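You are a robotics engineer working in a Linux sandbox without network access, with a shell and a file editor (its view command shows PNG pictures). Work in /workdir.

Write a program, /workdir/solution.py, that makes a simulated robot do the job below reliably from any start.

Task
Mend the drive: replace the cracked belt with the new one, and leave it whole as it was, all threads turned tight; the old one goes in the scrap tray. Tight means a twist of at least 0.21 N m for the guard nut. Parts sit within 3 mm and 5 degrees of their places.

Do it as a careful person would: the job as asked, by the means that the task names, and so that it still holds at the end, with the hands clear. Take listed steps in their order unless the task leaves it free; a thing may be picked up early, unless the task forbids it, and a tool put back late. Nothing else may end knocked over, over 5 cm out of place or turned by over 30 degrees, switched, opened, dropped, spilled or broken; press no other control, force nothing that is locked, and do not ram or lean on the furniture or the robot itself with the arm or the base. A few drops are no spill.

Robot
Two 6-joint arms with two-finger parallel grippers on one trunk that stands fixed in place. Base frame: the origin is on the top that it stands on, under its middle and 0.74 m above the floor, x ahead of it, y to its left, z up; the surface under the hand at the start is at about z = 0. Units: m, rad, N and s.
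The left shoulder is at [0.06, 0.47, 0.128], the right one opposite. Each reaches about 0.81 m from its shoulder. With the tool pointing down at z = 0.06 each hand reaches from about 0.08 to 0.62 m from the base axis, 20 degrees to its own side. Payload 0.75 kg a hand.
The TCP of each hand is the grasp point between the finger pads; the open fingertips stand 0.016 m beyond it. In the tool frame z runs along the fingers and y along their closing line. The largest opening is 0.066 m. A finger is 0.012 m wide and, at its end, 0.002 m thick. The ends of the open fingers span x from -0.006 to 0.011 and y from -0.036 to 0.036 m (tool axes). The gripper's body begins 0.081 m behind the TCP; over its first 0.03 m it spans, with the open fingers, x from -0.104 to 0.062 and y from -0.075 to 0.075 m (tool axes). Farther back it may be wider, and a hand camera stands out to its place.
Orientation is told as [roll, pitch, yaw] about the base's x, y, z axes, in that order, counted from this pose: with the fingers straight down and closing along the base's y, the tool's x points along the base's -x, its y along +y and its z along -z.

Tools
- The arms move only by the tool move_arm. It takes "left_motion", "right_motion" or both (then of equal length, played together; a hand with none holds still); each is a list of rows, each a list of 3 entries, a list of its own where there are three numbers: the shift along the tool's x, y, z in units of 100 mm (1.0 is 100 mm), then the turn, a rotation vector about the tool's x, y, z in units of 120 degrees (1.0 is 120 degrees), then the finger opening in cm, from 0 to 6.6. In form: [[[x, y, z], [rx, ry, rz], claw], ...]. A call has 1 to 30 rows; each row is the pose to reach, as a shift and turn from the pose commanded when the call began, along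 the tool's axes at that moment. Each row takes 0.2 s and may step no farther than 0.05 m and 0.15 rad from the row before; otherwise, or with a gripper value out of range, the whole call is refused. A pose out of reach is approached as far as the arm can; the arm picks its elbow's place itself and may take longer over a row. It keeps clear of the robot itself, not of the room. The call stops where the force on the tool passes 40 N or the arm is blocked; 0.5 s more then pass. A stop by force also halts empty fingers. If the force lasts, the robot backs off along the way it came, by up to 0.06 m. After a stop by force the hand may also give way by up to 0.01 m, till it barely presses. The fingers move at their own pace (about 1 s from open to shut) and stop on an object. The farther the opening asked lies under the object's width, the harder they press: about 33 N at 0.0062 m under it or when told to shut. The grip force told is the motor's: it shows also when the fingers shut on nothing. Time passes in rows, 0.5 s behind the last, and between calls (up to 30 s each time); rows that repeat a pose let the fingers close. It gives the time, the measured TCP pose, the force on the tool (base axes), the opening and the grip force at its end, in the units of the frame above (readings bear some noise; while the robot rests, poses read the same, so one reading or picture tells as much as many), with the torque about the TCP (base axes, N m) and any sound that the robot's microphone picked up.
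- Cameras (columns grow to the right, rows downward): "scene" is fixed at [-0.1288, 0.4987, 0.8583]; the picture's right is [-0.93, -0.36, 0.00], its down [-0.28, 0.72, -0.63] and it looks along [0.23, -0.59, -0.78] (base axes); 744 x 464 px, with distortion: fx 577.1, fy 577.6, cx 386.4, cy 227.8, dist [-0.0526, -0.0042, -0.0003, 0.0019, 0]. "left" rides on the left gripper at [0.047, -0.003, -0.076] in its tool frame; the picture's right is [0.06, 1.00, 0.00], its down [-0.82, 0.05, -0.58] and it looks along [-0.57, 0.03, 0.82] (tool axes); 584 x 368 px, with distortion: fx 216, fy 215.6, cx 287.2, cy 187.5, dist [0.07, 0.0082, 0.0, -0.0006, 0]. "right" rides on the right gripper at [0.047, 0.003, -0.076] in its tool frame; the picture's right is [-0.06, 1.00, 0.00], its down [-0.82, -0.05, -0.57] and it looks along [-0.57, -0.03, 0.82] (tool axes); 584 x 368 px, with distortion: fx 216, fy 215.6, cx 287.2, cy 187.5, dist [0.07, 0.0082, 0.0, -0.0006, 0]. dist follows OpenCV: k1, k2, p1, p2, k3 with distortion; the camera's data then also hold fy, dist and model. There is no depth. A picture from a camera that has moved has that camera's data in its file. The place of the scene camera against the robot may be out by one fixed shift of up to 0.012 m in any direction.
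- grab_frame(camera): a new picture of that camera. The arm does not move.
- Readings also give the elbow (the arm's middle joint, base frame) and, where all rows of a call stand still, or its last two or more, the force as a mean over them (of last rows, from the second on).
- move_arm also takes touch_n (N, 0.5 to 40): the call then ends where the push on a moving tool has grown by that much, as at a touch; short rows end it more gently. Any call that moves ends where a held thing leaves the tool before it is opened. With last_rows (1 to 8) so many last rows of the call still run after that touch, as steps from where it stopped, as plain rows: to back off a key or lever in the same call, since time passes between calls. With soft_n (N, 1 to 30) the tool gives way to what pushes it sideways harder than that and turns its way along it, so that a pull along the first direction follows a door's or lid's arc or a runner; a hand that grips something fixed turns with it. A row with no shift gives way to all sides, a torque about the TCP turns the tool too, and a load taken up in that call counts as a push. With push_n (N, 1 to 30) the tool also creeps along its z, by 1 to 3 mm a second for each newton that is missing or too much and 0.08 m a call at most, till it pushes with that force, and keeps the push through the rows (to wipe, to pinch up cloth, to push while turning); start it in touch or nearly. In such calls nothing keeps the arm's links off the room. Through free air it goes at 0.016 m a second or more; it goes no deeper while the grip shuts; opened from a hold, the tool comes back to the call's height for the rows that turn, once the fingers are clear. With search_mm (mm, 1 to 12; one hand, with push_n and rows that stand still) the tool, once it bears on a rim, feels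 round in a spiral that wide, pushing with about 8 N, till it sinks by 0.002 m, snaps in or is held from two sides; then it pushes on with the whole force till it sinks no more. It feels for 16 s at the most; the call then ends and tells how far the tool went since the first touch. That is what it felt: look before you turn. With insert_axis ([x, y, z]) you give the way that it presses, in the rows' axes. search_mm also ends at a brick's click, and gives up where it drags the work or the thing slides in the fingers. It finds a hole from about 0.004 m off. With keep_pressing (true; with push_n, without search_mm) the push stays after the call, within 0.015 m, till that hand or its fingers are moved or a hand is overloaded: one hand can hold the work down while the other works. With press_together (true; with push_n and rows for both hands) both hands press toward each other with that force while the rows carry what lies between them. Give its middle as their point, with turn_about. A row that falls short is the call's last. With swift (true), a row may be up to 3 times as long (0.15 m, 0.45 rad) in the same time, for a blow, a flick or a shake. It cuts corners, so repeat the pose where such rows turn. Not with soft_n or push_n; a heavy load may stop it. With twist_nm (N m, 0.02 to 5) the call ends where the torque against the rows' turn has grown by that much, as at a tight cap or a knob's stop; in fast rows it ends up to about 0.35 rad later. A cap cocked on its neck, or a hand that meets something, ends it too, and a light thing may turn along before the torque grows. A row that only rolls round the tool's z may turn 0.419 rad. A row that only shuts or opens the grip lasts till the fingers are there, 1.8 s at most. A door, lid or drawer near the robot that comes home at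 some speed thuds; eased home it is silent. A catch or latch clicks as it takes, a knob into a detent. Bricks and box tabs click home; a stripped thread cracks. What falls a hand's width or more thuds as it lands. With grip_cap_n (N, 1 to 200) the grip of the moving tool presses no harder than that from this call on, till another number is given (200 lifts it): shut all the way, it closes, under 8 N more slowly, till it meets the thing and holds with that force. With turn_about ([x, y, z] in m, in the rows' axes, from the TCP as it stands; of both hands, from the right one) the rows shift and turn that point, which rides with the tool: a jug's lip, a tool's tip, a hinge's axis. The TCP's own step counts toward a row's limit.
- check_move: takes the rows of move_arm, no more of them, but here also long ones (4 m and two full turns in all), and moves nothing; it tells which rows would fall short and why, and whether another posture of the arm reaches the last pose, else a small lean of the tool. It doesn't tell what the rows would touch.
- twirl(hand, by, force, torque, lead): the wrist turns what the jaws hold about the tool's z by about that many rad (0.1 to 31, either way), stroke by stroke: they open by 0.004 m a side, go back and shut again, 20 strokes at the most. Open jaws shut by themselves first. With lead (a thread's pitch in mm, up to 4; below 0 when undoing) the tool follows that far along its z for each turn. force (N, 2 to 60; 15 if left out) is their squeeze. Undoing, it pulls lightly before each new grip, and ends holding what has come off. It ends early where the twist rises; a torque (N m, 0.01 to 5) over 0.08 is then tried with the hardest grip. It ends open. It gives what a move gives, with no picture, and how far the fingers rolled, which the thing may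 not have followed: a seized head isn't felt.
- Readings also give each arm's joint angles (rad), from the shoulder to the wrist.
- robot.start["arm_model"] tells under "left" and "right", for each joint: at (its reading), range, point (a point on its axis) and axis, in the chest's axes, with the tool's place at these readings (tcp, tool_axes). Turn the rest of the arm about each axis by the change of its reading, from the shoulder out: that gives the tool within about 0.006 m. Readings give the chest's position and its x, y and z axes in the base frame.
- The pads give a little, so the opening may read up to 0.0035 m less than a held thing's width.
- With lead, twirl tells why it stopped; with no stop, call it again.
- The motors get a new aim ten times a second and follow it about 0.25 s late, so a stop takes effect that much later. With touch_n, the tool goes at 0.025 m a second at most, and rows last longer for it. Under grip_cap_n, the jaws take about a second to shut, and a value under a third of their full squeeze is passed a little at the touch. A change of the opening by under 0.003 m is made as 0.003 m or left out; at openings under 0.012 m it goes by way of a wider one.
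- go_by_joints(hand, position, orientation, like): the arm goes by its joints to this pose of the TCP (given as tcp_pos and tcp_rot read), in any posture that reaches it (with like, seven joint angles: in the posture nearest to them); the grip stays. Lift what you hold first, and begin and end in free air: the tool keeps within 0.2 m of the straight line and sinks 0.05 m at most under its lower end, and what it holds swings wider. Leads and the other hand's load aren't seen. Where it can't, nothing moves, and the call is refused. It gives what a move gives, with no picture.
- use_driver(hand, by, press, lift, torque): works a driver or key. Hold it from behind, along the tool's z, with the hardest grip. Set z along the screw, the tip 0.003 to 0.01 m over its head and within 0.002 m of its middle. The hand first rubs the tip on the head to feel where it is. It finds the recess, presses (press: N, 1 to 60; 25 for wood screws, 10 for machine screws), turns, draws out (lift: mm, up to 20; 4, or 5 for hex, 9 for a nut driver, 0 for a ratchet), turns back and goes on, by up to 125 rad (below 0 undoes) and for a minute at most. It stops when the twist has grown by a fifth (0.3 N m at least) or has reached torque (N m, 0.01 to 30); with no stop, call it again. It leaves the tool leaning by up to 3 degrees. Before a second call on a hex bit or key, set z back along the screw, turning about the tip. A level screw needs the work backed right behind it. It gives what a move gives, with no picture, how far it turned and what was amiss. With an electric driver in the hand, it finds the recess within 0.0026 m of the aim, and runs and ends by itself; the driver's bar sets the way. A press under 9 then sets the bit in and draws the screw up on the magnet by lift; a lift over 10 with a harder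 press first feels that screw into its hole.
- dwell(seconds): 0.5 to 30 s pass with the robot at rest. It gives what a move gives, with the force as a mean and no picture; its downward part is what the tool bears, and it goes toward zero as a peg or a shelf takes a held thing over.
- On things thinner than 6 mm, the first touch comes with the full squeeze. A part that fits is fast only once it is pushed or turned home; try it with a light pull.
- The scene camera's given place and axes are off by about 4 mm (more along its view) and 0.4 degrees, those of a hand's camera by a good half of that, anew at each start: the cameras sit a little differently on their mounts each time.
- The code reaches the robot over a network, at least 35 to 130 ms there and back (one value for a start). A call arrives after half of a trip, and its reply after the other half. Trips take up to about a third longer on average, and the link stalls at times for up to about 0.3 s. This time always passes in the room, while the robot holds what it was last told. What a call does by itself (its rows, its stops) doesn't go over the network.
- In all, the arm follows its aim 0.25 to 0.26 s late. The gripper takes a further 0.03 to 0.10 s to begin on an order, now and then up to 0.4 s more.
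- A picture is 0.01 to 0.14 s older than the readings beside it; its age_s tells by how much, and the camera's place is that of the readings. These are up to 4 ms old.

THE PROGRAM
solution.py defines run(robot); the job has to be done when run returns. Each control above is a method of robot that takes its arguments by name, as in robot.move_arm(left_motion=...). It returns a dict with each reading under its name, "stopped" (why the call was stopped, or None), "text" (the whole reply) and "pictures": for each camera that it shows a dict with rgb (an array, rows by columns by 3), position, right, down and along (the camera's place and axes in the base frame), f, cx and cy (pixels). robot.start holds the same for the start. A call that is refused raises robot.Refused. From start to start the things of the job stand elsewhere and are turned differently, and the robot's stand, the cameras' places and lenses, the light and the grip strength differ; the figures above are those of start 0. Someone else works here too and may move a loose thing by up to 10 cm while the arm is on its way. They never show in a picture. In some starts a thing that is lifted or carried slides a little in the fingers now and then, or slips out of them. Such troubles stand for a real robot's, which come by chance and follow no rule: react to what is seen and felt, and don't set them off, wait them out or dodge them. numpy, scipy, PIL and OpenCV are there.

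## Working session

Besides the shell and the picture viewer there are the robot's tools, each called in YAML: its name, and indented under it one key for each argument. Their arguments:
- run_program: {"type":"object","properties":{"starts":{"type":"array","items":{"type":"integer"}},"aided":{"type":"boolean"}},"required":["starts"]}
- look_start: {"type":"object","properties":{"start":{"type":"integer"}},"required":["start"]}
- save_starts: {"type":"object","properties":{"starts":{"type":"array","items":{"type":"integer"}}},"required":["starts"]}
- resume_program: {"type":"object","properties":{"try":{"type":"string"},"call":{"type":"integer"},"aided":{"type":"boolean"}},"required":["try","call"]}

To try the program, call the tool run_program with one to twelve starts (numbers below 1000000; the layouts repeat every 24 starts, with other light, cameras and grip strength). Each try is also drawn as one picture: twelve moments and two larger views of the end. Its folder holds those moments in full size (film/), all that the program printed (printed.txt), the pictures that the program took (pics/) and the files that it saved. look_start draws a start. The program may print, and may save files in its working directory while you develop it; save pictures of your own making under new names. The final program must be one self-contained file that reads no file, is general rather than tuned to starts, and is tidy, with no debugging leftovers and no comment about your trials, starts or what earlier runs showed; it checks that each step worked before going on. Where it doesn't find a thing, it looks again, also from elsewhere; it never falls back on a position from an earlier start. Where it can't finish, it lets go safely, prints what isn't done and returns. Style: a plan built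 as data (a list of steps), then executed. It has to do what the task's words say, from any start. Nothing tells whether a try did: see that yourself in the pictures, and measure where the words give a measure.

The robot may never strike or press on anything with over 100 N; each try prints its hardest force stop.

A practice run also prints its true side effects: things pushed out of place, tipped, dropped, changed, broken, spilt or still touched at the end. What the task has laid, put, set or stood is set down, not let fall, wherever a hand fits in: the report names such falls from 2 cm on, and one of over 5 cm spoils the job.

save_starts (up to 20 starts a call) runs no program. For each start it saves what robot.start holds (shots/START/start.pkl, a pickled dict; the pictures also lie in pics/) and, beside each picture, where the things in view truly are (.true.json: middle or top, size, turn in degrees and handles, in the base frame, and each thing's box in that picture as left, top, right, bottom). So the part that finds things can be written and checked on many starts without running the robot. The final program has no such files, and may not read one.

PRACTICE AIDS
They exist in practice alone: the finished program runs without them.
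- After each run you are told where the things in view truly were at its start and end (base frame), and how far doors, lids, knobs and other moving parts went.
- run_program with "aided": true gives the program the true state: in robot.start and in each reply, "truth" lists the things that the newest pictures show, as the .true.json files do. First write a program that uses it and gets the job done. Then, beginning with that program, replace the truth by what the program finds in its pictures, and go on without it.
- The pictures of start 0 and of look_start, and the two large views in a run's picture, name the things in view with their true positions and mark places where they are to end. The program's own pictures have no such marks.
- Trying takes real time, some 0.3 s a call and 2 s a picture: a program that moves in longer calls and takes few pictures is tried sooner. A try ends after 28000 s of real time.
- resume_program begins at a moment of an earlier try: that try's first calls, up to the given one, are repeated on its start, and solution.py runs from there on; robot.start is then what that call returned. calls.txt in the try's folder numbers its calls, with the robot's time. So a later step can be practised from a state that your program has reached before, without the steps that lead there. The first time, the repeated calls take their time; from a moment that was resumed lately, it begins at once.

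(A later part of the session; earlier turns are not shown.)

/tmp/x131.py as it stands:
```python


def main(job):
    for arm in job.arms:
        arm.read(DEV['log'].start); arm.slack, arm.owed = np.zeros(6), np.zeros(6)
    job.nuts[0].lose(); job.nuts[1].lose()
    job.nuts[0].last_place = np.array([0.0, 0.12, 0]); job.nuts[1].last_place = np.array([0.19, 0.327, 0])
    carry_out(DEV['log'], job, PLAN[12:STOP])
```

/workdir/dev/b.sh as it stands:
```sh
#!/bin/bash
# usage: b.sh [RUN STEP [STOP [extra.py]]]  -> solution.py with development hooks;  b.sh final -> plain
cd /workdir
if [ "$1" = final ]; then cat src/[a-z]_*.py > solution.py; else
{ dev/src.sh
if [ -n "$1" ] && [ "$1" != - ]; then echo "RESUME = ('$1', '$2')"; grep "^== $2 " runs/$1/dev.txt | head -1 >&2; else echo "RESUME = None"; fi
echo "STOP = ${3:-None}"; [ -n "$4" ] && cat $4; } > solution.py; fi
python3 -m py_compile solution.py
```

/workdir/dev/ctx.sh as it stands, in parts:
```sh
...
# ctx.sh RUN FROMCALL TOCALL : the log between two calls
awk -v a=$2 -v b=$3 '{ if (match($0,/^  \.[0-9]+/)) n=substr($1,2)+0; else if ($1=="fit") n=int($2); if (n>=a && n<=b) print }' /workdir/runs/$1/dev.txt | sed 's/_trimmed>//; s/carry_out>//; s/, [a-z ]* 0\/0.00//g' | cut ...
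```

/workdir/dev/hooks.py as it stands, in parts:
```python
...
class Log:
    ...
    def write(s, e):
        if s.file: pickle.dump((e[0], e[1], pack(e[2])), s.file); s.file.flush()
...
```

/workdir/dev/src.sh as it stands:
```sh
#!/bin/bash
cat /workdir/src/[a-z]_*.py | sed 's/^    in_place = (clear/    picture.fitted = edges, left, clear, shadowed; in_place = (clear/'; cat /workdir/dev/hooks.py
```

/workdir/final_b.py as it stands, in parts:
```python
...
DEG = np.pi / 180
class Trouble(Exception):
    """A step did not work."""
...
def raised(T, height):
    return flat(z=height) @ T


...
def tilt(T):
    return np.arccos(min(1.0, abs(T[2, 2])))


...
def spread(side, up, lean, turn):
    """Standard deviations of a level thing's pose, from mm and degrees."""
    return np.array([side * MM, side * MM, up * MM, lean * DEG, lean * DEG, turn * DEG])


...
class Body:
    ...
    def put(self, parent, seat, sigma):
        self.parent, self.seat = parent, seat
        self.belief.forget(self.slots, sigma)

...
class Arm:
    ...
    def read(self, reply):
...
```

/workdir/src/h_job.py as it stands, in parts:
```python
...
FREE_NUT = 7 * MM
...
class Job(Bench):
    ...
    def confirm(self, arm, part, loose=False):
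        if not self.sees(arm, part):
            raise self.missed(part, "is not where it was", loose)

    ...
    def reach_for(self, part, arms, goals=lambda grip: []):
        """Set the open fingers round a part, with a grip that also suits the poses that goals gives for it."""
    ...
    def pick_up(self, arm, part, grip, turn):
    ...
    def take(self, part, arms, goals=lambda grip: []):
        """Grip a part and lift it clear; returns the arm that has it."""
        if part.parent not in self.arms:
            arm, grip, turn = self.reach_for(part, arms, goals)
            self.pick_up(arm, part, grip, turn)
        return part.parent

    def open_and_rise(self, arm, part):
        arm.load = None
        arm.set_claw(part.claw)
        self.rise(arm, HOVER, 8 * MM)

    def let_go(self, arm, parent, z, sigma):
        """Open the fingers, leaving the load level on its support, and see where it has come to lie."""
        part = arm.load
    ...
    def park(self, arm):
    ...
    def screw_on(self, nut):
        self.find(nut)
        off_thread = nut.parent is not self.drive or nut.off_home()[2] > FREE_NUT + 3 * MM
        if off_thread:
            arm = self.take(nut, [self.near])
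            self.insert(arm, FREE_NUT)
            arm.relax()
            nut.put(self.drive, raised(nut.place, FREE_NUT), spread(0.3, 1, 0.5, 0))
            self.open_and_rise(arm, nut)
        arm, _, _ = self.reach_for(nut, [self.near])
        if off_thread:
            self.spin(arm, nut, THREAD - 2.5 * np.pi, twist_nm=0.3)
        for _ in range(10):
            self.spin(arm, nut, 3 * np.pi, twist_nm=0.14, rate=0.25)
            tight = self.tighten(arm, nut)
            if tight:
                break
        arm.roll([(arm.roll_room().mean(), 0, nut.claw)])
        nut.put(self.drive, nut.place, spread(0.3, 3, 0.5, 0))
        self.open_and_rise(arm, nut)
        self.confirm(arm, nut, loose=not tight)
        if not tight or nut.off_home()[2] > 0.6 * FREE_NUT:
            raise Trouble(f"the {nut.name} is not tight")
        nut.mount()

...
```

```bash
cd /workdir && grep -v "spin>\|wind_back>\|twist>" runs/044_start131/dev.txt | sed 's/_trimmed>//; s/carry_out>//; s/, [a-z ]* 0\/0.00//g' | cut -c1-190 | head -80
```

```text
== 12 screw the first nut tight (call 373, 683 s)
  .374 688s sweep>travel l rows 14 [  8.9 133.3 299.6] F [0.2, 5.9, -3.6] Tz -0.02 gap 35.5 
    fit 375.1 l first nut 70/1.00, drive 59/1.00, guard 387/0.97 
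    look 1.00 arm [ 0.1  0.7  0.  -0.1 -0.1  0. ] first nut err[4.  2.2 0. ] 0.0 tilt 0/0.0
  .376 696s reach_for>travel l rows 24 [  9.8 160.8 298.3] F [-0.3, -5.5, 4.4] Tz 0.01 gap 44.8 
  .377 701s reach_for>travel l rows 23 [-15.   81.8  55.7] F [0.0, -1.3, 2.1] Tz 0.05 gap 44.8 
    fit 378.1 l first nut 156/1.00, drive 3/1.00 
    look 1.00 arm [ 0.8 -0.3  1.1 -0.  -0.4 -0.1] first nut err[4.  2.4 0. ] 0.0 tilt 0/0.0
  .379 703s take>reach_for l rows 3 [-12.9  83.3  39.9] F [-1.1, -1.2, 1.8] Tz 0.04 gap 44.8 
  .380 704s take>reach_for l rows 6 [-12.8  82.6  18.5] F [0.1, -1.4, 2.3] Tz 0.02 gap 44.8 
    trim True [ 1.  -0.5 -0.1  0.1 -0.1 -0.1] -> [ 1.  -0.5 -0.1  0.1 -0.1 -0.1]
    fit 381.1 l first nut 173/0.80 
    look 0.80 arm [ 0.1 -0.4  0.2 -0.  -0.1  0. ] first nut err[3.9 2.6 0. ] 0.0 tilt 0/0.0
  .382 706s pick_up>set_claw l rows 1 [-13.2  83.   17.4] F [-1.0, -0.4, 10.4] Tz 0.03 gap 28.5 
  .383 709s pick_up>draw_clear l rows 8 [-13.4  97.3  23. ] F [-1.3, -5.2, -1.6] Tz 0.06 gap 28.5 
  .384 711s take>pick_up l rows 10 [-14.3  97.6  62.7] F [1.2, 0.3, -4.0] Tz 0.01 gap 28.5 
    fit 385.1 l first nut 107/0.86, drive 3/1.00 
    look 0.86 arm [ 0.5 -0.   0.4  0.  -0.2 -0.1] first nut err[3.6 1.9 0.5] 0.0 tilt 0/0.3
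== 12t taken (call 385)
  .386 721s insert>travel l rows 26 [ 53.7 185.  164.6] F [-0.2, -3.6, 0.4] Tz -0.03 gap 28.5 
  .387 727s insert>travel l rows 25 [124.9  -6.2 163.4] F [-2.3, 8.0, -2.2] Tz 0.0 gap 28.1 
    fit 388.1 l first nut 105/0.81, drive 97/0.97, guard 432/1.00 
    look 0.81 arm [-0.5  0.5  0.2 -0.1 -0.5 -0. ] first nut err[ 4.6  3.4 -2.3] 0.0 tilt 1/8.2 off[  1.7   0.3  36.8   5.7   6.7 -74.8]
  .389 729s insert>line_up l rows 5 [122.7  -8.6 144.6] F [0.7, -1.3, 2.6] Tz -0.02 gap 28.1 
    trim True [-0.3  0.  -0.1 -0.2  0.4  0.1] -> [-0.3  0.  -0.1 -0.2  0.4  0.1]
    fit 390.1 l first nut 110/0.86, drive 131/0.98, guard 466/1.00 
    look 0.86 arm [-0.3  0.2 -0.1 -0.1 -0.3  0.1] first nut err[ 6.1  3.8 -3.6] 0.0 tilt 7/6.4 off[ -0.    0.5  16.5   3.6   5.8 -74.7]
  .391 730s trim l rows 2 [121.6  -7.9 139.9] F [-1.1, 7.5, -2.6] Tz 0.0 gap 28.1 
  .392 731s trim l rows 2 [121.5  -9.2 142.7] F [-0.5, 8.0, -1.5] Tz 0.0 gap 28.1 
  .393 732s trim l rows 2 [121.5  -9.4 145.9] F [-0.3, 8.9, -2.7] Tz 0.01 gap 28.1 
    trim True [ 1.7  0.8 -1.  -2.3  6.   0.3] -> [ 0.   0.1 -0.2  0.1  0.7  0. ]
    fit 394.1 l first nut 105/0.86, drive 155/0.99, guard 438/1.00 
    look 0.86 arm [-0.5 -0.1  0.3  0.  -0.2  0.2] first nut err[ 6.1  4.3 -2.9] 0.0 tilt 13/2.2 off[ -0.3   0.8  18.1   1.5   1.8 -74.7]
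  .395 734s insert>sink l rows 3 [121.5  -9.8 141.4] F [0.6, 0.0, 2.1] Tz -0.04 gap 28.1 
  .396 735s insert>sink l rows 3 [120.4  -9.  137.5] F [-0.3, -1.7, 2.4] Tz -0.03 gap 28.1 
  .397 736s insert>sink l rows 3 [120.2  -9.2 136.1] F [0.1, -2.1, 1.6] Tz -0.01 gap 28.1 
  .398 737s insert>sink l rows 3 [120.2  -9.1 135.2] F [1.6, -3.3, 12.8] Tz -0.01 gap 28.1 
  .399 738s insert>sink l rows 3 [120.2  -9.1 135.2] F [0.3, -0.8, 15.1] Tz 0.04 gap 28.1 
    fit 400.1 l first nut 110/0.91, drive 167/0.98, guard 467/0.98 
    look 0.91 arm [-1.1 -0.2  0.5  0.  -0.5  0. ] first nut err[ 5.4  3.7 -2. ] 0.0 tilt 15/0.5 off[  0.2   2.4   8.    0.5   0.1 -75.2]
  .401 740s screw_on>relax l rows 2 [120.3  -9.1 135.3] F [0.4, 2.8, 7.5] Tz 0.03 gap 28.1 
  .402 741s screw_on>relax l rows 2 [120.3  -9.  135.3] F [-0.9, 6.8, 0.8] Tz 0.0 gap 28.1 
  .403 742s screw_on>relax l rows 2 [120.4  -9.  135.3] F [0.0, 2.4, 2.9] Tz -0.01 gap 28.1 
  .404 743s open_and_rise>set_claw l rows 1 [120.4  -9.  135.3] F [-0.6, 1.2, 0.1] Tz -0.01 gap 45.1 
  .405 745s screw_on>open_and_rise l rows 7 [120.7  -8.5 167.1] F [-0.3, 4.7, -3.2] Tz -0.03 gap 45.1 
  .406 751s reach_for>travel l rows 17 [127.9  -7.5 161.2] F [1.8, -9.8, 2.5] Tz 0.01 gap 45.1 
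    fit 407.1 l first nut 176/0.97, guard 326/0.99 
    look 0.97 arm [ 0.3  0.3 -0.6 -0.4 -0.1  0. ] first nut err[ 4.6  2.8 -0. ] 0.0 tilt 0/0.3 off[0.2 0.  7.  0.  0.3 0. ]
  .408 753s screw_on>reach_for l rows 3 [127.   -5.8 151.4] F [0.9, -9.5, 1.8] Tz -0.03 gap 45.1 
  .409 755s screw_on>reach_for l rows 6 [126.4  -6.9 137.1] F [1.2, -3.9, 2.2] Tz -0.04 gap 45.1 
    trim True [-0.1  0.4  1.  -0.2  0.  -0.1] -> [-0.1  0.4  1.  -0.2  0.  -0.1]
    fit 410.1 l first nut 185/0.97, guard 298/1.00 
    look 0.97 arm [-0.1  0.1  0.   0.   0.2  0.2] first nut err[4.5 3.  0.7] 0.0 tilt 0/0.8 off[ 0.4  0.1  7.7 -0.1  0.8  0. ]
  .437 822s tighten>set_claw l rows 1 [126.2  -6.9 131.1] F [0.4, 2.0, 0.0] Tz 0.03 gap 28.5 
  .441 826s tighten>roll l rows 2 [126.2  -6.9 131.1] F [-0.4, -0.5, -0.1] Tz 0.0 gap 38.5 
  .442 828s screw_on>roll l rows 1 [126.3  -7.3 131.1] F [-0.1, 3.3, -1.4] Tz 0.02 gap 44.8 
  .443 828s open_and_rise>set_claw l rows 1 [126.6  -7.5 131.3] F [0.1, 2.3, -1.1] Tz 0.04 gap 44.8 
  .444 830s screw_on>open_and_rise l rows 7 [126.3  -7.3 163.2] F [0.4, 1.3, -3.6] Tz 0.03 gap 44.8 
    fit 445.1 l first nut 170/1.00, guard 330/0.99 
    look 1.00 arm [ 0.1  0.   0.2 -0.  -0.1  0.1] first nut err[ 4.5  2.8 -0.2] 0.0 tilt 0/0.2 off[ 0.3  0.1 -0.2 -0.   0.2  0. ]
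   cpu 15.2
== end (call 445, 830 s)
```

```bash
cd /workdir && python3 - <<'E'
p='src/h_job.py'
s=open(p).read()
old='''        """Grip a part and lift it clear; returns the arm that has it."""
        if part.parent not in self.arms:
            arm, grip, turn = self.reach_for(part, arms, goals)
            self.pick_up(arm, part, grip, turn)
        return part.parent
'''
new='''        """Grip a part and lift it clear; returns the arm that has it.

        The outline of a round part hardly shows how it leans, so a leaning grip only brings it out into the open.
        """
        for _ in range(2):
            if part.parent not in self.arms:
                arm, grip, turn = self.reach_for(part, arms, goals)
                self.pick_up(arm, part, grip, turn)
            if part.span or tilt(part.grip) < DEG:
                return part.parent
            self.park(part.parent)
        raise Trouble(f"the {part.name} cannot be gripped upright")
'''
assert s.count(old)==1
s=s.replace(old,new)
old='''            nut.put(self.drive, raised(nut.place, FREE_NUT), spread(0.3, 1, 0.5, 0))
            self.open_and_rise(arm, nut)
'''
new=old+'''            self.confirm(arm, nut, loose=True)
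'''
assert s.count(old)==1
s=s.replace(old,new)
open(p,'w').write(s)
E
dev/b.sh 043_start131 12 14 /tmp/x131.py
```

```text
== 12 screw the first nut tight (call 373, 674 s)
```

resume_program:
  try: "040_start131"
  call: 376
  aided: true

```text
start 131: the program ran to its end; ended at 978 s after 155 calls; force stops 0; side effects: none; picture: runs/045_start131/film.png
truly, at the start (base frame, m): large toothed pulley middle [0.12, 0.152, 0.063], turned -90.0 degrees; new belt middle [0.023, -0.146, 0.008], turned -50.0 degrees; belt guard middle [0.12, 0.1, 0.11], turned -90.0 degrees; large pulley flange middle [0.12, 0.152, 0.082], turned -90.0 degrees; guard nut middle [0.12, 0.212, 0.117], turned -90.0 degrees; guard nut middle [0.12, -0.012, 0.117], turned -90.0 degrees; cracked belt middle [0.12, 0.101, 0.064], turned -90.0 degrees; scrap tray top [0.195, -0.22, 0.008], turned 90.0 degrees; scrap tray middle [0.195, -0.22, 0.023], turned -90.0 degrees; leaflet middle [0.47, 0.203, 0.133], turned -77.0 degrees
truly, at the end (base frame, m): large toothed pulley middle [0.12, 0.152, 0.063], turned -90.0 degrees; new belt middle [0.119, 0.102, 0.064], turned -90.0 degrees; belt guard middle [0.121, 0.099, 0.11], turned -90.0 degrees; large pulley flange middle [0.12, 0.152, 0.082], turned -104.0 degrees; guard nut middle [0.12, 0.212, 0.117], turned 37.0 degrees; guard nut middle [0.12, -0.012, 0.117], turned -129.0 degrees; cracked belt middle [0.181, -0.222, 0.016], turned -90.0 degrees; leaflet middle [0.47, 0.203, 0.133], turned -77.0 degrees; scrap tray middle [0.195, -0.22, 0.023], turned -90.0 degrees; roll of belting middle [0.62, -0.48, 0.02], turned 90.0 degrees
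The belt is replaced and the drive is whole again.
```

```bash
cd /workdir && grep -v "spin>\|wind_back>\|twist>\|  fit .*[0-9] $" runs/045_start131/dev.txt | sed 's/_trimmed>//; s/carry_out>//; s/, [a-z ]* 0\/0.00//g' | cut -c1-150 | head -75
```

```text
== 12 screw the first nut tight (call 373, 683 s)
  .374 688s sweep>travel l rows 14 [  9.3 134.3 300.3] F [0.3, 5.5, -5.2] Tz -0.01 gap 35.5 
    look 1.00 arm [ 0.1  0.6 -0.1 -0.2 -0.  -0. ] first nut err[3.9 2.3 0. ] 0.0 tilt 0/0.0
  .376 696s reach_for>travel l rows 24 [ 10.  160.5 298.9] F [-1.2, -4.9, 4.0] Tz 0.02 gap 44.8 
  .377 701s reach_for>travel l rows 23 [-15.8  81.6  56.1] F [-1.5, -0.6, 2.8] Tz 0.06 gap 44.8 
    look 0.97 arm [ 0.6 -0.3  1.2 -0.  -0.4 -0.1] first nut err[4.1 2.5 0. ] 0.0 tilt 0/0.0
  .379 703s take>reach_for l rows 3 [-11.9  83.2  39.7] F [-0.7, -0.8, 1.8] Tz 0.03 gap 44.8 
  .380 704s take>reach_for l rows 6 [-13.5  82.4  18.1] F [-0.2, -1.4, 3.0] Tz 0.05 gap 44.8 
    trim True [ 0.  -0.7 -0.5  0.2 -0.1 -0. ] -> [ 0.  -0.7 -0.5  0.2 -0.1 -0. ]
    look 0.84 arm [ 0.  -0.2  0.2 -0.  -0.1  0. ] first nut err[4.  2.5 0. ] 0.0 tilt 0/0.0
  .382 706s pick_up>set_claw l rows 1 [-14.   82.   17.7] F [-1.0, -0.6, 11.1] Tz 0.08 gap 28.1 
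  .383 709s pick_up>draw_clear l rows 8 [-13.   97.1  22.7] F [-0.7, -5.0, -1.2] Tz 0.08 gap 28.1 
  .384 712s take>pick_up l rows 10 [-11.7  97.3  62.4] F [-0.3, 1.5, -3.3] Tz -0.03 gap 28.1 
    look 0.91 arm [ 0.5 -0.   0.4  0.1 -0.2 -0.1] first nut err[4.4 1.7 1.4] 0.0 tilt 0/1.5
  .386 723s set_down>travel l rows 15 [-14.8 176.9  63.7] F [-0.7, -1.8, 1.0] Tz -0.06 gap 28.1 
  .387 726s set_down>travel l rows 14 [-13.2 203.5  55.3] F [0.1, 0.6, 1.5] Tz 0.02 gap 28.1 
    look 0.79 arm [-0.6 -0.  -0.4 -0.   0.3  0.1] first nut err[ 2.6  1.4 -2.2] 0.0 tilt 2/3.9
    look 0.89 arm [-0.6 -0.  -0.4 -0.   0.3  0.1] first nut err[2.7 2.7 0.4] 0.0 tilt 2/0.9
  .389 729s park>set_down l rows 6 [-13.8 202.1  29.7] F [0.0, -1.6, 1.7] Tz 0.01 gap 28.1 
  .390 730s set_down>sink l rows 3 [-13.2 203.9  25.1] F [-0.4, -1.1, 2.3] Tz 0.06 gap 28.1 
  .391 731s set_down>sink l rows 3 [-13.3 203.7  22.5] F [0.5, -1.1, 2.5] Tz 0.05 gap 28.1 
  .392 732s set_down>sink l rows 3 [-13.4 203.9  20.4] F [-0.1, -2.3, 6.9] Tz 0.07 gap 28.1 
  .393 733s let_go>relax l rows 2 [-13.4 203.9  20.4] F [-0.2, 0.7, 5.8] Tz 0.03 gap 28.1 
  .394 734s let_go>relax l rows 2 [-13.4 204.7  20.4] F [0.2, 0.9, -0.5] Tz 0.0 gap 28.1 
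  .395 735s open_and_rise>set_claw l rows 1 [-13.4 205.2  20.7] F [-0.1, 1.0, 0.3] Tz 0.01 gap 45.1 
  .396 737s let_go>open_and_rise l rows 7 [-12.4 207.7  51.1] F [0.9, 0.6, -2.7] Tz -0.01 gap 45.1 
    look 0.97 arm [-0.3  0.1  0.9  0.1  0.1  0. ] first nut err[2.6 2.4 0. ] 0.0 tilt 0/0.0
  .398 744s reach_for>travel l rows 13 [-14.5 203.   55.7] F [-0.9, -1.0, 2.1] Tz 0.0 gap 45.1 
    look 1.00 arm [-0.2 -0.3 -0.3 -0.   0.1 -0. ] first nut err[2.7 2.5 0. ] 0.0 tilt 0/0.0
  .400 745s take>reach_for l rows 3 [-13.9 203.4  42.9] F [0.3, -1.1, 2.4] Tz 0.04 gap 45.1 
  .401 747s take>reach_for l rows 6 [-14.3 203.7  22.2] F [-1.0, -1.1, 2.3] Tz 0.02 gap 45.1 
    trim True [ 0.1 -0.3  2.  -0.3 -0.  -0.3] -> [ 0.1 -0.3  2.  -0.3 -0.  -0.3]
    look 0.97 arm [-0.3 -0.1 -0.6  0.   0.  -0. ] first nut err[2.8 2.5 0. ] 0.0 tilt 0/0.0
  .403 748s pick_up>set_claw l rows 1 [-14.2 204.   21. ] F [0.7, 0.4, 7.9] Tz 0.03 gap 28.5 
  .404 752s take>pick_up l rows 11 [-14.3 204.5  60.3] F [-0.1, -0.1, -4.8] Tz -0.04 gap 28.5 
    look 1.00 arm [0. 0. 0. 0. 0. 0.] first nut err[ 3.1  1.5 -0.4] 0.0 tilt 0/0.4
== 12t taken (call 405)
  .406 758s insert>travel l rows 18 [129.1  -5.7 164.3] F [-1.0, 9.1, -3.1] Tz -0.01 gap 28.5 
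    look 0.99 arm [-0.4  0.4  0.1 -0.   0.1  0.2] first nut err[3.8 3.1 0.1] 0.0 tilt 1/2.7 off[   1.9   -2.1   35.1    3.8    0.9 -164.6]
  .408 760s insert>line_up l rows 5 [125.6  -7.3 142.3] F [0.7, -8.6, 1.1] Tz 0.04 gap 28.5 
  .409 761s trim l rows 2 [125.9  -6.8 144.7] F [0.7, -5.3, -1.1] Tz -0.01 gap 28.5 
    trim True [-1.1 -0.6 -4.6  0.4  0.5 -0. ] -> [-0.8 -0.1 -2.2  0.2  0.1  0. ]
    look 0.95 arm [-0.1  0.3 -0.  -0.1 -0.   0.1] first nut err[ 4.5  2.8 -0.1] 0.0 tilt 2/1.3 off[  -0.     0.9   15.9   -1.7   -0.9 -164.9]
  .411 763s insert>sink l rows 3 [126.8  -6.9 146.6] F [-1.7, 8.2, -2.5] Tz 0.0 gap 28.5 
  .412 764s insert>sink l rows 3 [126.7  -6.9 141.1] F [0.2, -2.3, 1.9] Tz 0.02 gap 28.5 
  .413 765s insert>sink l rows 3 [126.7  -7.  137.9] F [0.2, -0.1, 2.9] Tz 0.02 gap 28.5 
  .414 766s insert>sink l rows 3 [126.5  -6.8 136.5] F [-0.7, -1.6, 12.8] Tz 0.02 gap 28.5 
    look 1.00 arm [-0.1  0.  -0.2 -0.3  0.  -0.1] first nut err[3.8 2.9 0.9] 0.0 tilt 0/5.6 off[  -0.5    0.5    7.9   -8.    -1.3 -164.7]
  .416 767s screw_on>relax l rows 2 [126.5  -6.8 136.5] F [-0.3, 1.4, 4.3] Tz 0.01 gap 28.5 
  .417 769s open_and_rise>set_claw l rows 1 [126.5  -6.8 136.5] F [-0.5, 0.4, 0.4] Tz -0.01 gap 45.5 
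  .418 771s screw_on>open_and_rise l rows 7 [126.7  -5.5 165.2] F [-0.9, 3.1, -3.6] Tz -0.01 gap 45.5 
  .419 772s screw_on>open_and_rise l rows 2 [126.6  -6.8 169.1] F [0.3, 1.5, -3.1] Tz -0.02 gap 45.5 
    look 0.83 arm [-0.2  0.1  0.6  0.1  0.1  0. ] first nut err[3.9 3.  0.6] 0.0 tilt 0/0.4 off[ 0.4  0.5  7.6 -0.3  0.2  0. ]
  .421 775s reach_for>travel l rows 2 [126.4  -7.2 175. ] F [-0.7, 5.8, -2.6] Tz -0.02 gap 45.5 
    look 0.87 arm [-0.   0.2  0.1 -0.1 -0.1  0.1] first nut err[3.9 3.  0.7] 0.0 tilt 0/0.5 off[ 0.4  0.6  7.7 -0.4  0.3 -0. ]
  .423 776s screw_on>reach_for l rows 5 [127.1  -7.6 152.9] F [0.2, -2.7, 2.0] Tz 0.01 gap 45.5 
  .424 778s screw_on>reach_for l rows 6 [126.2  -8.1 134.9] F [0.6, -1.5, 2.4] Tz -0.05 gap 45.5 
    trim True [-0.2 -1.  -0.9 -0.2  0.1 -0.1] -> [-0.2 -1.  -0.9 -0.2  0.1 -0.1]
    look 0.94 arm [ 0.3 -0.1 -0.4 -0.   0.1 -0. ] first nut err[3.8 3.2 0.9] 0.0 tilt 0/0.7 off[ 0.5  0.6  7.9 -0.4  0.5  0. ]
  .452 843s tighten>set_claw l rows 1 [126.1  -6.7 130.7] F [-1.5, 4.0, 0.7] Tz 0.03 gap 28.5 
  .456 847s tighten>roll l rows 2 [126.2  -6.3 130.9] F [-0.7, 5.0, -2.1] Tz -0.03 gap 38.5 
  .457 848s screw_on>roll l rows 1 [126.2  -6.4 131. ] F [0.2, 3.3, -1.4] Tz 0.0 gap 44.8 
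  .458 849s open_and_rise>set_claw l rows 1 [126.2  -6.5 131.1] F [-0.2, 3.2, -1.2] Tz 0.02 gap 44.8 
  .459 851s screw_on>open_and_rise l rows 7 [126.6  -6.8 161.7] F [1.5, 0.5, -3.5] Tz -0.01 gap 44.8 
    look 1.00 arm [-0.3  0.2  0.2 -0.1  0.1  0.1] first nut err[ 4.1  2.7 -0.5] 0.0 tilt 0/0.2 off[ 0.1  0.4 -0.5 -0.1  0.1 -0. ]
   cpu 25.4
== 13 screw the second nut tight (call 460, 851 s)
  .461 857s sweep>travel l rows 15 [227.5 333.  299.5] F [2.8, -3.2, 3.3] Tz 0.01 gap 44.8 
    look 1.00 arm [-0.2  0.4  0.4 -0.1  0.1 -0.1] second nut err[3.7 3.4 0. ] 0.0 tilt 0/0.0
  .463 863s reach_for>travel l rows 12 [194.4 330.8  55. ] F [0.7, -0.3, 3.4] Tz 0.06 gap 44.8 
    look 0.97 arm [-0.4  0.3 -0.3  0.2  0.1 -0.3] second nut err[3.7 3.5 0. ] 0.0 tilt 0/0.0
  .465 864s take>reach_for l rows 3 [192.6 330.7  43. ] F [1.4, -0.1, 2.5] Tz 0.0 gap 44.8 
  .466 866s take>reach_for l rows 6 [192.3 331.   21.4] F [0.9, 0.0, 3.2] Tz 0.05 gap 44.8 
    trim True [-0.6 -0.2  1.1 -0.3 -0.1  0.2] -> [-0.6 -0.2  1.1 -0.3 -0.1  0.2]
    look 0.94 arm [ 0.3  0.1 -0.6  0.1 -0.   0. ] second nut err[3.6 3.5 0. ] 0.0 tilt 0/0.0
```

```bash
cd /workdir && dev/b.sh final && cp solution.py final_c.py && diff final_b.py final_c.py; awk 'length>120' solution.py | wc -l
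```

```text
1321,1325c1321,1332
<         """Grip a part and lift it clear; returns the arm that has it."""
<         if part.parent not in self.arms:
<             arm, grip, turn = self.reach_for(part, arms, goals)
<             self.pick_up(arm, part, grip, turn)
<         return part.parent
---
>         """Grip a part and lift it clear; returns the arm that has it.
> 
>         The outline of a round part hardly shows how it leans, so a leaning grip only brings it out into the open.
>         """
>         for _ in range(2):
>             if part.parent not in self.arms:
>                 arm, grip, turn = self.reach_for(part, arms, goals)
>                 self.pick_up(arm, part, grip, turn)
>             if part.span or tilt(part.grip) < DEG:
>                 return part.parent
>             self.park(part.parent)
>         raise Trouble(f"the {part.name} cannot be gripped upright")
1619a1627
>             self.confirm(arm, nut, loose=True)
0
```

run_program:
  starts: [136,137,138,139,140,141,142,143,144,145,146,147]
  aided: false

```text
start 136: the program ran to its end; ended at 906 s after 490 calls; force stops 0; side effects: none; picture: runs/046_start136/film.png
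truly, at the start (base frame, m): large toothed pulley middle [0.13, -0.152, 0.063], turned 90.0 degrees; small toothed pulley middle [0.13, -0.04, 0.063], turned 90.0 degrees; new belt middle [0.239, 0.073, 0.008], turned 70.0 degrees; belt guard middle [0.13, -0.1, 0.11], turned 90.0 degrees; large pulley flange middle [0.13, -0.152, 0.082], turned 90.0 degrees; guard nut middle [0.13, -0.212, 0.117], turned 90.0 degrees; small pulley flange middle [0.13, -0.04, 0.082], turned 90.0 degrees; guard nut middle [0.13, 0.012, 0.117], turned 90.0 degrees; cracked belt middle [0.13, -0.101, 0.064], turned 90.0 degrees; scrap tray middle [0.055, 0.22, 0.023], turned 90.0 degrees
truly, at the end (base frame, m): large toothed pulley middle [0.13, -0.152, 0.063], turned 90.0 degrees; small toothed pulley middle [0.13, -0.04, 0.063], turned 77.0 degrees; new belt middle [0.13, -0.101, 0.064], turned 90.0 degrees; belt guard middle [0.131, -0.099, 0.11], turned 90.0 degrees; large pulley flange middle [0.13, -0.152, 0.082], turned 136.0 degrees; guard nut middle [0.13, -0.212, 0.117], turned -155.0 degrees; small pulley flange middle [0.13, -0.04, 0.082], turned 120.0 degrees; guard nut middle [0.13, 0.012, 0.117], turned -119.0 degrees; cracked belt middle [0.068, 0.22, 0.016], turned 90.0 degrees; scrap tray top [0.055, 0.22, 0.008], turned -90.0 degrees
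The belt is replaced and the drive is whole again.

start 137: the program ran to its end; ended at 912 s after 496 calls; force stops 0; side effects: none; picture: runs/046_start137/film.png
truly, at the start (base frame, m): large toothed pulley middle [0.13, -0.152, 0.063], turned 90.0 degrees; small toothed pulley middle [0.13, -0.04, 0.063], turned 90.0 degrees; new belt middle [0.218, 0.13, 0.008], turned 100.0 degrees; belt guard middle [0.13, -0.1, 0.11], turned 90.0 degrees; large pulley flange middle [0.13, -0.152, 0.082], turned 90.0 degrees; guard nut middle [0.13, -0.212, 0.117], turned 90.0 degrees; small pulley flange middle [0.13, -0.04, 0.082], turned 90.0 degrees; guard nut middle [0.13, 0.012, 0.117], turned 90.0 degrees; cracked belt middle [0.13, -0.101, 0.064], turned 90.0 degrees; scrap tray top [0.055, 0.22, 0.008], turned -90.0 degrees; scrap tray middle [0.055, 0.22, 0.023], turned 90.0 degrees
truly, at the end (base frame, m): large toothed pulley middle [0.13, -0.152, 0.063], turned 90.0 degrees; small toothed pulley middle [0.13, -0.04, 0.063], turned 94.0 degrees; new belt middle [0.131, -0.101, 0.064], turned 90.0 degrees; belt guard middle [0.13, -0.099, 0.11], turned 90.0 degrees; large pulley flange middle [0.13, -0.152, 0.082], turned 90.0 degrees; guard nut middle [0.13, -0.212, 0.117], turned 140.0 degrees; small pulley flange middle [0.13, -0.04, 0.082], turned 105.0 degrees; guard nut middle [0.13, 0.012, 0.117], turned -118.0 degrees; cracked belt middle [0.066, 0.219, 0.016], turned 90.0 degrees; scrap tray top [0.055, 0.22, 0.008], turned -90.0 degrees
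The belt is replaced and the drive is whole again.

start 138: the program ran to its end; ended at 1021 s after 536 calls; force stops 0; side effects: none; picture: runs/046_start138/film.png
truly, at the start (base frame, m): new belt middle [0.022, -0.276, 0.008], turned 142.0 degrees; belt guard middle [0.12, 0.1, 0.11], turned -90.0 degrees; guard nut middle [0.12, 0.212, 0.117], turned -90.0 degrees; guard nut middle [0.12, -0.012, 0.117], turned -90.0 degrees; scrap tray top [0.195, -0.22, 0.008], turned 90.0 degrees; leaflet middle [0.378, 0.198, 0.133], turned -85.0 degrees; scrap tray middle [0.195, -0.22, 0.023], turned -90.0 degrees
truly, at the end (base frame, m): belt guard middle [0.121, 0.099, 0.11], turned -90.0 degrees; guard nut middle [0.12, 0.212, 0.117], turned 7.0 degrees; guard nut middle [0.12, -0.012, 0.117], turned 12.0 degrees; cracked belt middle [0.176, -0.219, 0.016], turned -90.0 degrees; scrap tray top [0.187, -0.22, 0.008], turned 90.0 degrees; leaflet middle [0.378, 0.198, 0.133], turned -85.0 degrees; scrap tray middle [0.187, -0.22, 0.023], turned -90.0 degrees; roll of belting middle [0.62, -0.48, 0.02], turned 90.0 degrees
The belt is replaced and the drive is whole again.

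start 139: the program ran to its end; ended at 972 s after 513 calls; force stops 0; side effects: none; picture: runs/046_start139/film.png
truly, at the start (base frame, m): large toothed pulley middle [0.12, 0.152, 0.063], turned -90.0 degrees; small toothed pulley middle [0.12, 0.04, 0.063], turned -90.0 degrees; new belt middle [0.019, -0.198, 0.008], turned -65.0 degrees; belt guard middle [0.12, 0.1, 0.11], turned -90.0 degrees; large pulley flange middle [0.12, 0.152, 0.082], turned -90.0 degrees; guard nut middle [0.12, 0.212, 0.117], turned -90.0 degrees; small pulley flange middle [0.12, 0.04, 0.082], turned -90.0 degrees; guard nut middle [0.12, -0.012, 0.117], turned -90.0 degrees; cracked belt middle [0.12, 0.101, 0.064], turned -90.0 degrees; scrap tray top [0.195, -0.22, 0.008], turned 90.0 degrees; leaflet middle [0.411, 0.184, 0.133], turned -98.0 degrees; scrap tray middle [0.195, -0.22, 0.023], turned -90.0 degrees
truly, at the end (base frame, m): large toothed pulley middle [0.12, 0.152, 0.063], turned -90.0 degrees; small toothed pulley middle [0.12, 0.04, 0.063], turned -88.0 degrees; new belt middle [0.119, 0.102, 0.064], turned -90.0 degrees; belt guard middle [0.12, 0.101, 0.11], turned -90.0 degrees; large pulley flange middle [0.12, 0.152, 0.082], turned -90.0 degrees; guard nut middle [0.12, 0.212, 0.117], turned 19.0 degrees; small pulley flange middle [0.12, 0.04, 0.082], turned -90.0 degrees; guard nut middle [0.12, -0.012, 0.117], turned 13.0 degrees; cracked belt middle [0.18, -0.22, 0.016], turned -90.0 degrees; scrap tray top [0.193, -0.221, 0.008], turned 90.0 degrees; leaflet middle [0.411, 0.184, 0.133], turned -98.0 degrees; scrap tray middle [0.193, -0.221, 0.023], turned -90.0 degrees; roll of belting middle [0.62, -0.48, 0.02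], turned 90.0 degrees
The belt is replaced and the drive is whole again.

start 140: the program ran to its end; ended at 1043 s after 573 calls; force stops 0; side effects: none; picture: runs/046_start140/film.png
truly, at the start (base frame, m): large toothed pulley middle [0.18, -0.152, 0.063], turned 90.0 degrees; small toothed pulley middle [0.18, -0.04, 0.063], turned 90.0 degrees; new belt middle [0.27, 0.13, 0.008], turned -52.0 degrees; belt guard middle [0.18, -0.1, 0.11], turned 90.0 degrees; large pulley flange middle [0.18, -0.152, 0.082], turned 90.0 degrees; guard nut middle [0.18, -0.212, 0.117], turned 90.0 degrees; small pulley flange middle [0.18, -0.04, 0.082], turned 90.0 degrees; guard nut middle [0.18, 0.012, 0.117], turned 90.0 degrees; cracked belt middle [0.18, -0.101, 0.064], turned 90.0 degrees; scrap tray middle [0.105, 0.22, 0.023], turned 90.0 degrees
truly, at the end (base frame, m): large toothed pulley middle [0.18, -0.152, 0.063], turned 90.0 degrees; small toothed pulley middle [0.18, -0.04, 0.063], turned 118.0 degrees; new belt middle [0.18, -0.102, 0.064], turned 90.0 degrees; belt guard middle [0.179, -0.101, 0.11], turned 90.0 degrees; large pulley flange middle [0.18, -0.152, 0.082], turned 90.0 degrees; guard nut middle [0.18, -0.212, 0.117], turned 135.0 degrees; small pulley flange middle [0.18, -0.04, 0.082], turned 120.0 degrees; guard nut middle [0.18, 0.012, 0.117], turned -103.0 degrees; cracked belt middle [0.119, 0.22, 0.016], turned 90.0 degrees; scrap tray middle [0.105, 0.22, 0.023], turned 90.0 degrees
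screw the second nut tight: the second nut is not where it was
The belt is replaced and the drive is whole again.

start 141: the program ran to its end; ended at 997 s after 550 calls; force stops 0; side effects: none; picture: runs/046_start141/film.png
truly, at the start (base frame, m): large toothed pulley middle [0.18, -0.152, 0.063], turned 90.0 degrees; small toothed pulley middle [0.18, -0.04, 0.063], turned 90.0 degrees; new belt middle [0.287, 0.05, 0.008], turned 58.0 degrees; belt guard middle [0.18, -0.1, 0.11], turned 90.0 degrees; large pulley flange middle [0.18, -0.152, 0.082], turned 90.0 degrees; guard nut middle [0.18, -0.212, 0.117], turned 90.0 degrees; small pulley flange middle [0.18, -0.04, 0.082], turned 90.0 degrees; guard nut middle [0.18, 0.012, 0.117], turned 90.0 degrees; cracked belt middle [0.18, -0.101, 0.064], turned 90.0 degrees; scrap tray middle [0.105, 0.22, 0.023], turned 90.0 degrees
truly, at the end (base frame, m): large toothed pulley middle [0.18, -0.152, 0.063], turned 90.0 degrees; small toothed pulley middle [0.18, -0.04, 0.063], turned 75.0 degrees; new belt middle [0.18, -0.101, 0.064], turned 90.0 degrees; belt guard middle [0.179, -0.1, 0.11], turned 90.0 degrees; large pulley flange middle [0.18, -0.152, 0.082], turned 93.0 degrees; guard nut middle [0.18, -0.212, 0.117], turned -142.0 degrees; small pulley flange middle [0.18, -0.04, 0.082], turned 105.0 degrees; guard nut middle [0.18, 0.012, 0.117], turned -18.0 degrees; cracked belt middle [0.117, 0.219, 0.016], turned 90.0 degrees; scrap tray top [0.105, 0.22, 0.008], turned -90.0 degrees; scrap tray middle [0.105, 0.22, 0.023], turned 90.0 degrees
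screw the second nut tight: the second nut is not where it was
The belt is replaced and the drive is whole again.

start 142: the program ran to its end; ended at 951 s after 500 calls; force stops 0; side effects: none; picture: runs/046_start142/film.png
truly, at the start (base frame, m): new belt middle [0.011, -0.321, 0.008], turned 165.0 degrees; belt guard middle [0.12, 0.1, 0.11], turned -90.0 degrees; guard nut middle [0.12, 0.212, 0.117], turned -90.0 degrees; guard nut middle [0.12, -0.012, 0.117], turned -90.0 degrees; cracked belt middle [0.12, 0.101, 0.064], turned -90.0 degrees; scrap tray top [0.195, -0.22, 0.008], turned 90.0 degrees; leaflet middle [0.441, 0.184, 0.133], turned -85.0 degrees; scrap tray middle [0.195, -0.22, 0.023], turned -90.0 degrees; roll of belting middle [0.62, -0.48, 0.02], turned 90.0 degrees
truly, at the end (base frame, m): small toothed pulley middle [0.12, 0.04, 0.063], turned -84.0 degrees; new belt middle [0.12, 0.102, 0.064], turned -90.0 degrees; belt guard middle [0.121, 0.1, 0.11], turned -90.0 degrees; guard nut middle [0.12, 0.212, 0.117], turned 82.0 degrees; guard nut middle [0.12, -0.012, 0.117], turned 151.0 degrees; cracked belt middle [0.183, -0.22, 0.016], turned -90.0 degrees; scrap tray top [0.196, -0.22, 0.008], turned 90.0 degrees; leaflet middle [0.441, 0.184, 0.133], turned -85.0 degrees; scrap tray middle [0.196, -0.22, 0.023], turned -90.0 degrees; roll of belting middle [0.62, -0.48, 0.02], turned 90.0 degrees
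The belt is replaced and the drive is whole again.

start 143: the program ran to its end; ended at 995 s after 521 calls; force stops 0; side effects: none; picture: runs/046_start143/film.png
truly, at the start (base frame, m): large toothed pulley middle [0.12, 0.152, 0.063], turned -90.0 degrees; new belt middle [0.003, -0.135, 0.008], turned 42.0 degrees; belt guard middle [0.12, 0.1, 0.11], turned -90.0 degrees; guard nut middle [0.12, 0.212, 0.117], turned -90.0 degrees; guard nut middle [0.12, -0.012, 0.117], turned -90.0 degrees; cracked belt middle [0.12, 0.101, 0.064], turned -90.0 degrees; scrap tray top [0.195, -0.22, 0.008], turned 90.0 degrees; leaflet middle [0.412, 0.094, 0.133], turned -92.0 degrees; scrap tray middle [0.195, -0.22, 0.023], turned -90.0 degrees
truly, at the end (base frame, m): large toothed pulley middle [0.12, 0.152, 0.063], turned -91.0 degrees; new belt middle [0.12, 0.102, 0.064], turned -90.0 degrees; belt guard middle [0.12, 0.101, 0.11], turned -90.0 degrees; guard nut middle [0.12, 0.212, 0.117], turned 26.0 degrees; guard nut middle [0.12, -0.012, 0.117], turned 51.0 degrees; cracked belt middle [0.183, -0.222, 0.016], turned -90.0 degrees; scrap tray top [0.195, -0.22, 0.008], turned 90.0 degrees; scrap tray middle [0.195, -0.22, 0.023], turned -90.0 degrees; roll of belting middle [0.62, -0.48, 0.02], turned 90.0 degrees; leaflet middle [0.412, 0.094, 0.133], turned -92.0 degrees
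The belt is replaced and the drive is whole again.

start 144: the program ran to its end; ended at 941 s after 488 calls; force stops 0; side effects: none; picture: runs/046_start144/film.png
truly, at the start (base frame, m): large toothed pulley middle [0.12, 0.152, 0.063], turned -90.0 degrees; small toothed pulley middle [0.12, 0.04, 0.063], turned -90.0 degrees; new belt middle [0.023, -0.132, 0.008], turned 31.0 degrees; belt guard middle [0.12, 0.1, 0.11], turned -90.0 degrees; guard nut middle [0.12, 0.212, 0.117], turned -90.0 degrees; guard nut middle [0.12, -0.012, 0.117], turned -90.0 degrees; cracked belt middle [0.12, 0.101, 0.064], turned -90.0 degrees; scrap tray top [0.195, -0.22, 0.008], turned 90.0 degrees; leaflet middle [0.397, 0.024, 0.133], turned -89.0 degrees; scrap tray middle [0.195, -0.22, 0.023], turned -90.0 degrees
truly, at the end (base frame, m): large toothed pulley middle [0.12, 0.152, 0.063], turned -90.0 degrees; small toothed pulley middle [0.12, 0.04, 0.063], turned -94.0 degrees; new belt middle [0.12, 0.102, 0.064], turned -90.0 degrees; belt guard middle [0.12, 0.1, 0.11], turned -90.0 degrees; guard nut middle [0.12, 0.212, 0.117], turned 110.0 degrees; guard nut middle [0.12, -0.012, 0.117], turned 14.0 degrees; cracked belt middle [0.183, -0.22, 0.016], turned -89.0 degrees; scrap tray top [0.195, -0.22, 0.008], turned 90.0 degrees; scrap tray middle [0.195, -0.22, 0.023], turned -90.0 degrees; roll of belting middle [0.62, -0.48, 0.02], turned 90.0 degrees
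The belt is replaced and the drive is whole again.

start 145: the program ran to its end; ended at 995 s after 509 calls; force stops 0; side effects: none; picture: runs/046_start145/film.png
truly, at the start (base frame, m): new belt middle [0.041, -0.27, 0.008], turned 71.0 degrees; belt guard middle [0.12, 0.1, 0.11], turned -90.0 degrees; guard nut middle [0.12, 0.212, 0.117], turned -90.0 degrees; guard nut middle [0.12, -0.012, 0.117], turned -90.0 degrees; scrap tray top [0.195, -0.22, 0.008], turned 90.0 degrees; leaflet middle [0.378, 0.21, 0.133], turned -109.0 degrees; scrap tray middle [0.195, -0.22, 0.023], turned -90.0 degrees
truly, at the end (base frame, m): belt guard middle [0.121, 0.099, 0.11], turned -90.0 degrees; guard nut middle [0.12, 0.212, 0.117], turned 7.0 degrees; guard nut middle [0.12, -0.012, 0.117], turned 85.0 degrees; cracked belt middle [0.206, -0.221, 0.016], turned -90.0 degrees; scrap tray top [0.195, -0.22, 0.008], turned 90.0 degrees; leaflet middle [0.378, 0.21, 0.133], turned -109.0 degrees; scrap tray middle [0.195, -0.22, 0.023], turned -90.0 degrees; roll of belting middle [0.62, -0.48, 0.02], turned 90.0 degrees
The belt is replaced and the drive is whole again.

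start 146: the program ran to its end; ended at 1014 s after 559 calls; force stops 0; side effects: none; picture: runs/046_start146/film.png
truly, at the start (base frame, m): large toothed pulley middle [0.18, -0.152, 0.063], turned 90.0 degrees; new belt middle [0.273, 0.191, 0.008], turned 85.0 degrees; belt guard middle [0.18, -0.1, 0.11], turned 90.0 degrees; large pulley flange middle [0.18, -0.152, 0.082], turned 90.0 degrees; guard nut middle [0.18, -0.212, 0.117], turned 90.0 degrees; guard nut middle [0.18, 0.012, 0.117], turned 90.0 degrees; cracked belt middle [0.18, -0.101, 0.064], turned 90.0 degrees; scrap tray top [0.105, 0.22, 0.008], turned -90.0 degrees; scrap tray middle [0.105, 0.22, 0.023], turned 90.0 degrees
truly, at the end (base frame, m): large toothed pulley middle [0.18, -0.152, 0.063], turned 90.0 degrees; small toothed pulley middle [0.18, -0.04, 0.063], turned 94.0 degrees; new belt middle [0.18, -0.102, 0.064], turned 90.0 degrees; belt guard middle [0.179, -0.101, 0.11], turned 90.0 degrees; large pulley flange middle [0.18, -0.152, 0.082], turned 90.0 degrees; guard nut middle [0.18, -0.212, 0.117], turned -159.0 degrees; guard nut middle [0.18, 0.012, 0.117], turned -145.0 degrees; cracked belt middle [0.117, 0.221, 0.016], turned 90.0 degrees; scrap tray top [0.105, 0.22, 0.008], turned -90.0 degrees; scrap tray middle [0.105, 0.22, 0.023], turned 90.0 degrees
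The belt is replaced and the drive is whole again.

start 147: the program ran to its end; ended at 991 s after 517 calls; force stops 0; side effects: none; picture: runs/046_start147/film.png
truly, at the start (base frame, m): large toothed pulley middle [0.12, 0.152, 0.063], turned -90.0 degrees; small toothed pulley middle [0.12, 0.04, 0.063], turned -90.0 degrees; new belt middle [0.018, -0.237, 0.008], turned -22.0 degrees; belt guard middle [0.12, 0.1, 0.11], turned -90.0 degrees; large pulley flange middle [0.12, 0.152, 0.082], turned -90.0 degrees; guard nut middle [0.12, 0.212, 0.117], turned -90.0 degrees; small pulley flange middle [0.12, 0.04, 0.082], turned -90.0 degrees; guard nut middle [0.12, -0.012, 0.117], turned -90.0 degrees; cracked belt middle [0.12, 0.101, 0.064], turned -90.0 degrees; leaflet middle [0.351, 0.177, 0.133], turned -74.0 degrees; scrap tray middle [0.195, -0.22, 0.023], turned -90.0 degrees
truly, at the end (base frame, m): large toothed pulley middle [0.12, 0.152, 0.063], turned -90.0 degrees; small toothed pulley middle [0.12, 0.04, 0.063], turned -90.0 degrees; new belt middle [0.12, 0.102, 0.064], turned -90.0 degrees; belt guard middle [0.12, 0.1, 0.11], turned -90.0 degrees; large pulley flange middle [0.12, 0.152, 0.082], turned -105.0 degrees; guard nut middle [0.12, 0.212, 0.117], turned 67.0 degrees; small pulley flange middle [0.12, 0.04, 0.082], turned -105.0 degrees; guard nut middle [0.12, -0.012, 0.117], turned 45.0 degrees; cracked belt middle [0.183, -0.219, 0.016], turned -90.0 degrees; leaflet middle [0.351, 0.177, 0.133], turned -74.0 degrees; scrap tray middle [0.195, -0.22, 0.023], turned -90.0 degrees; roll of belting middle [0.62, -0.48, 0.02], turned 90.0 degrees
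The belt is replaced and the drive is whole again.
```

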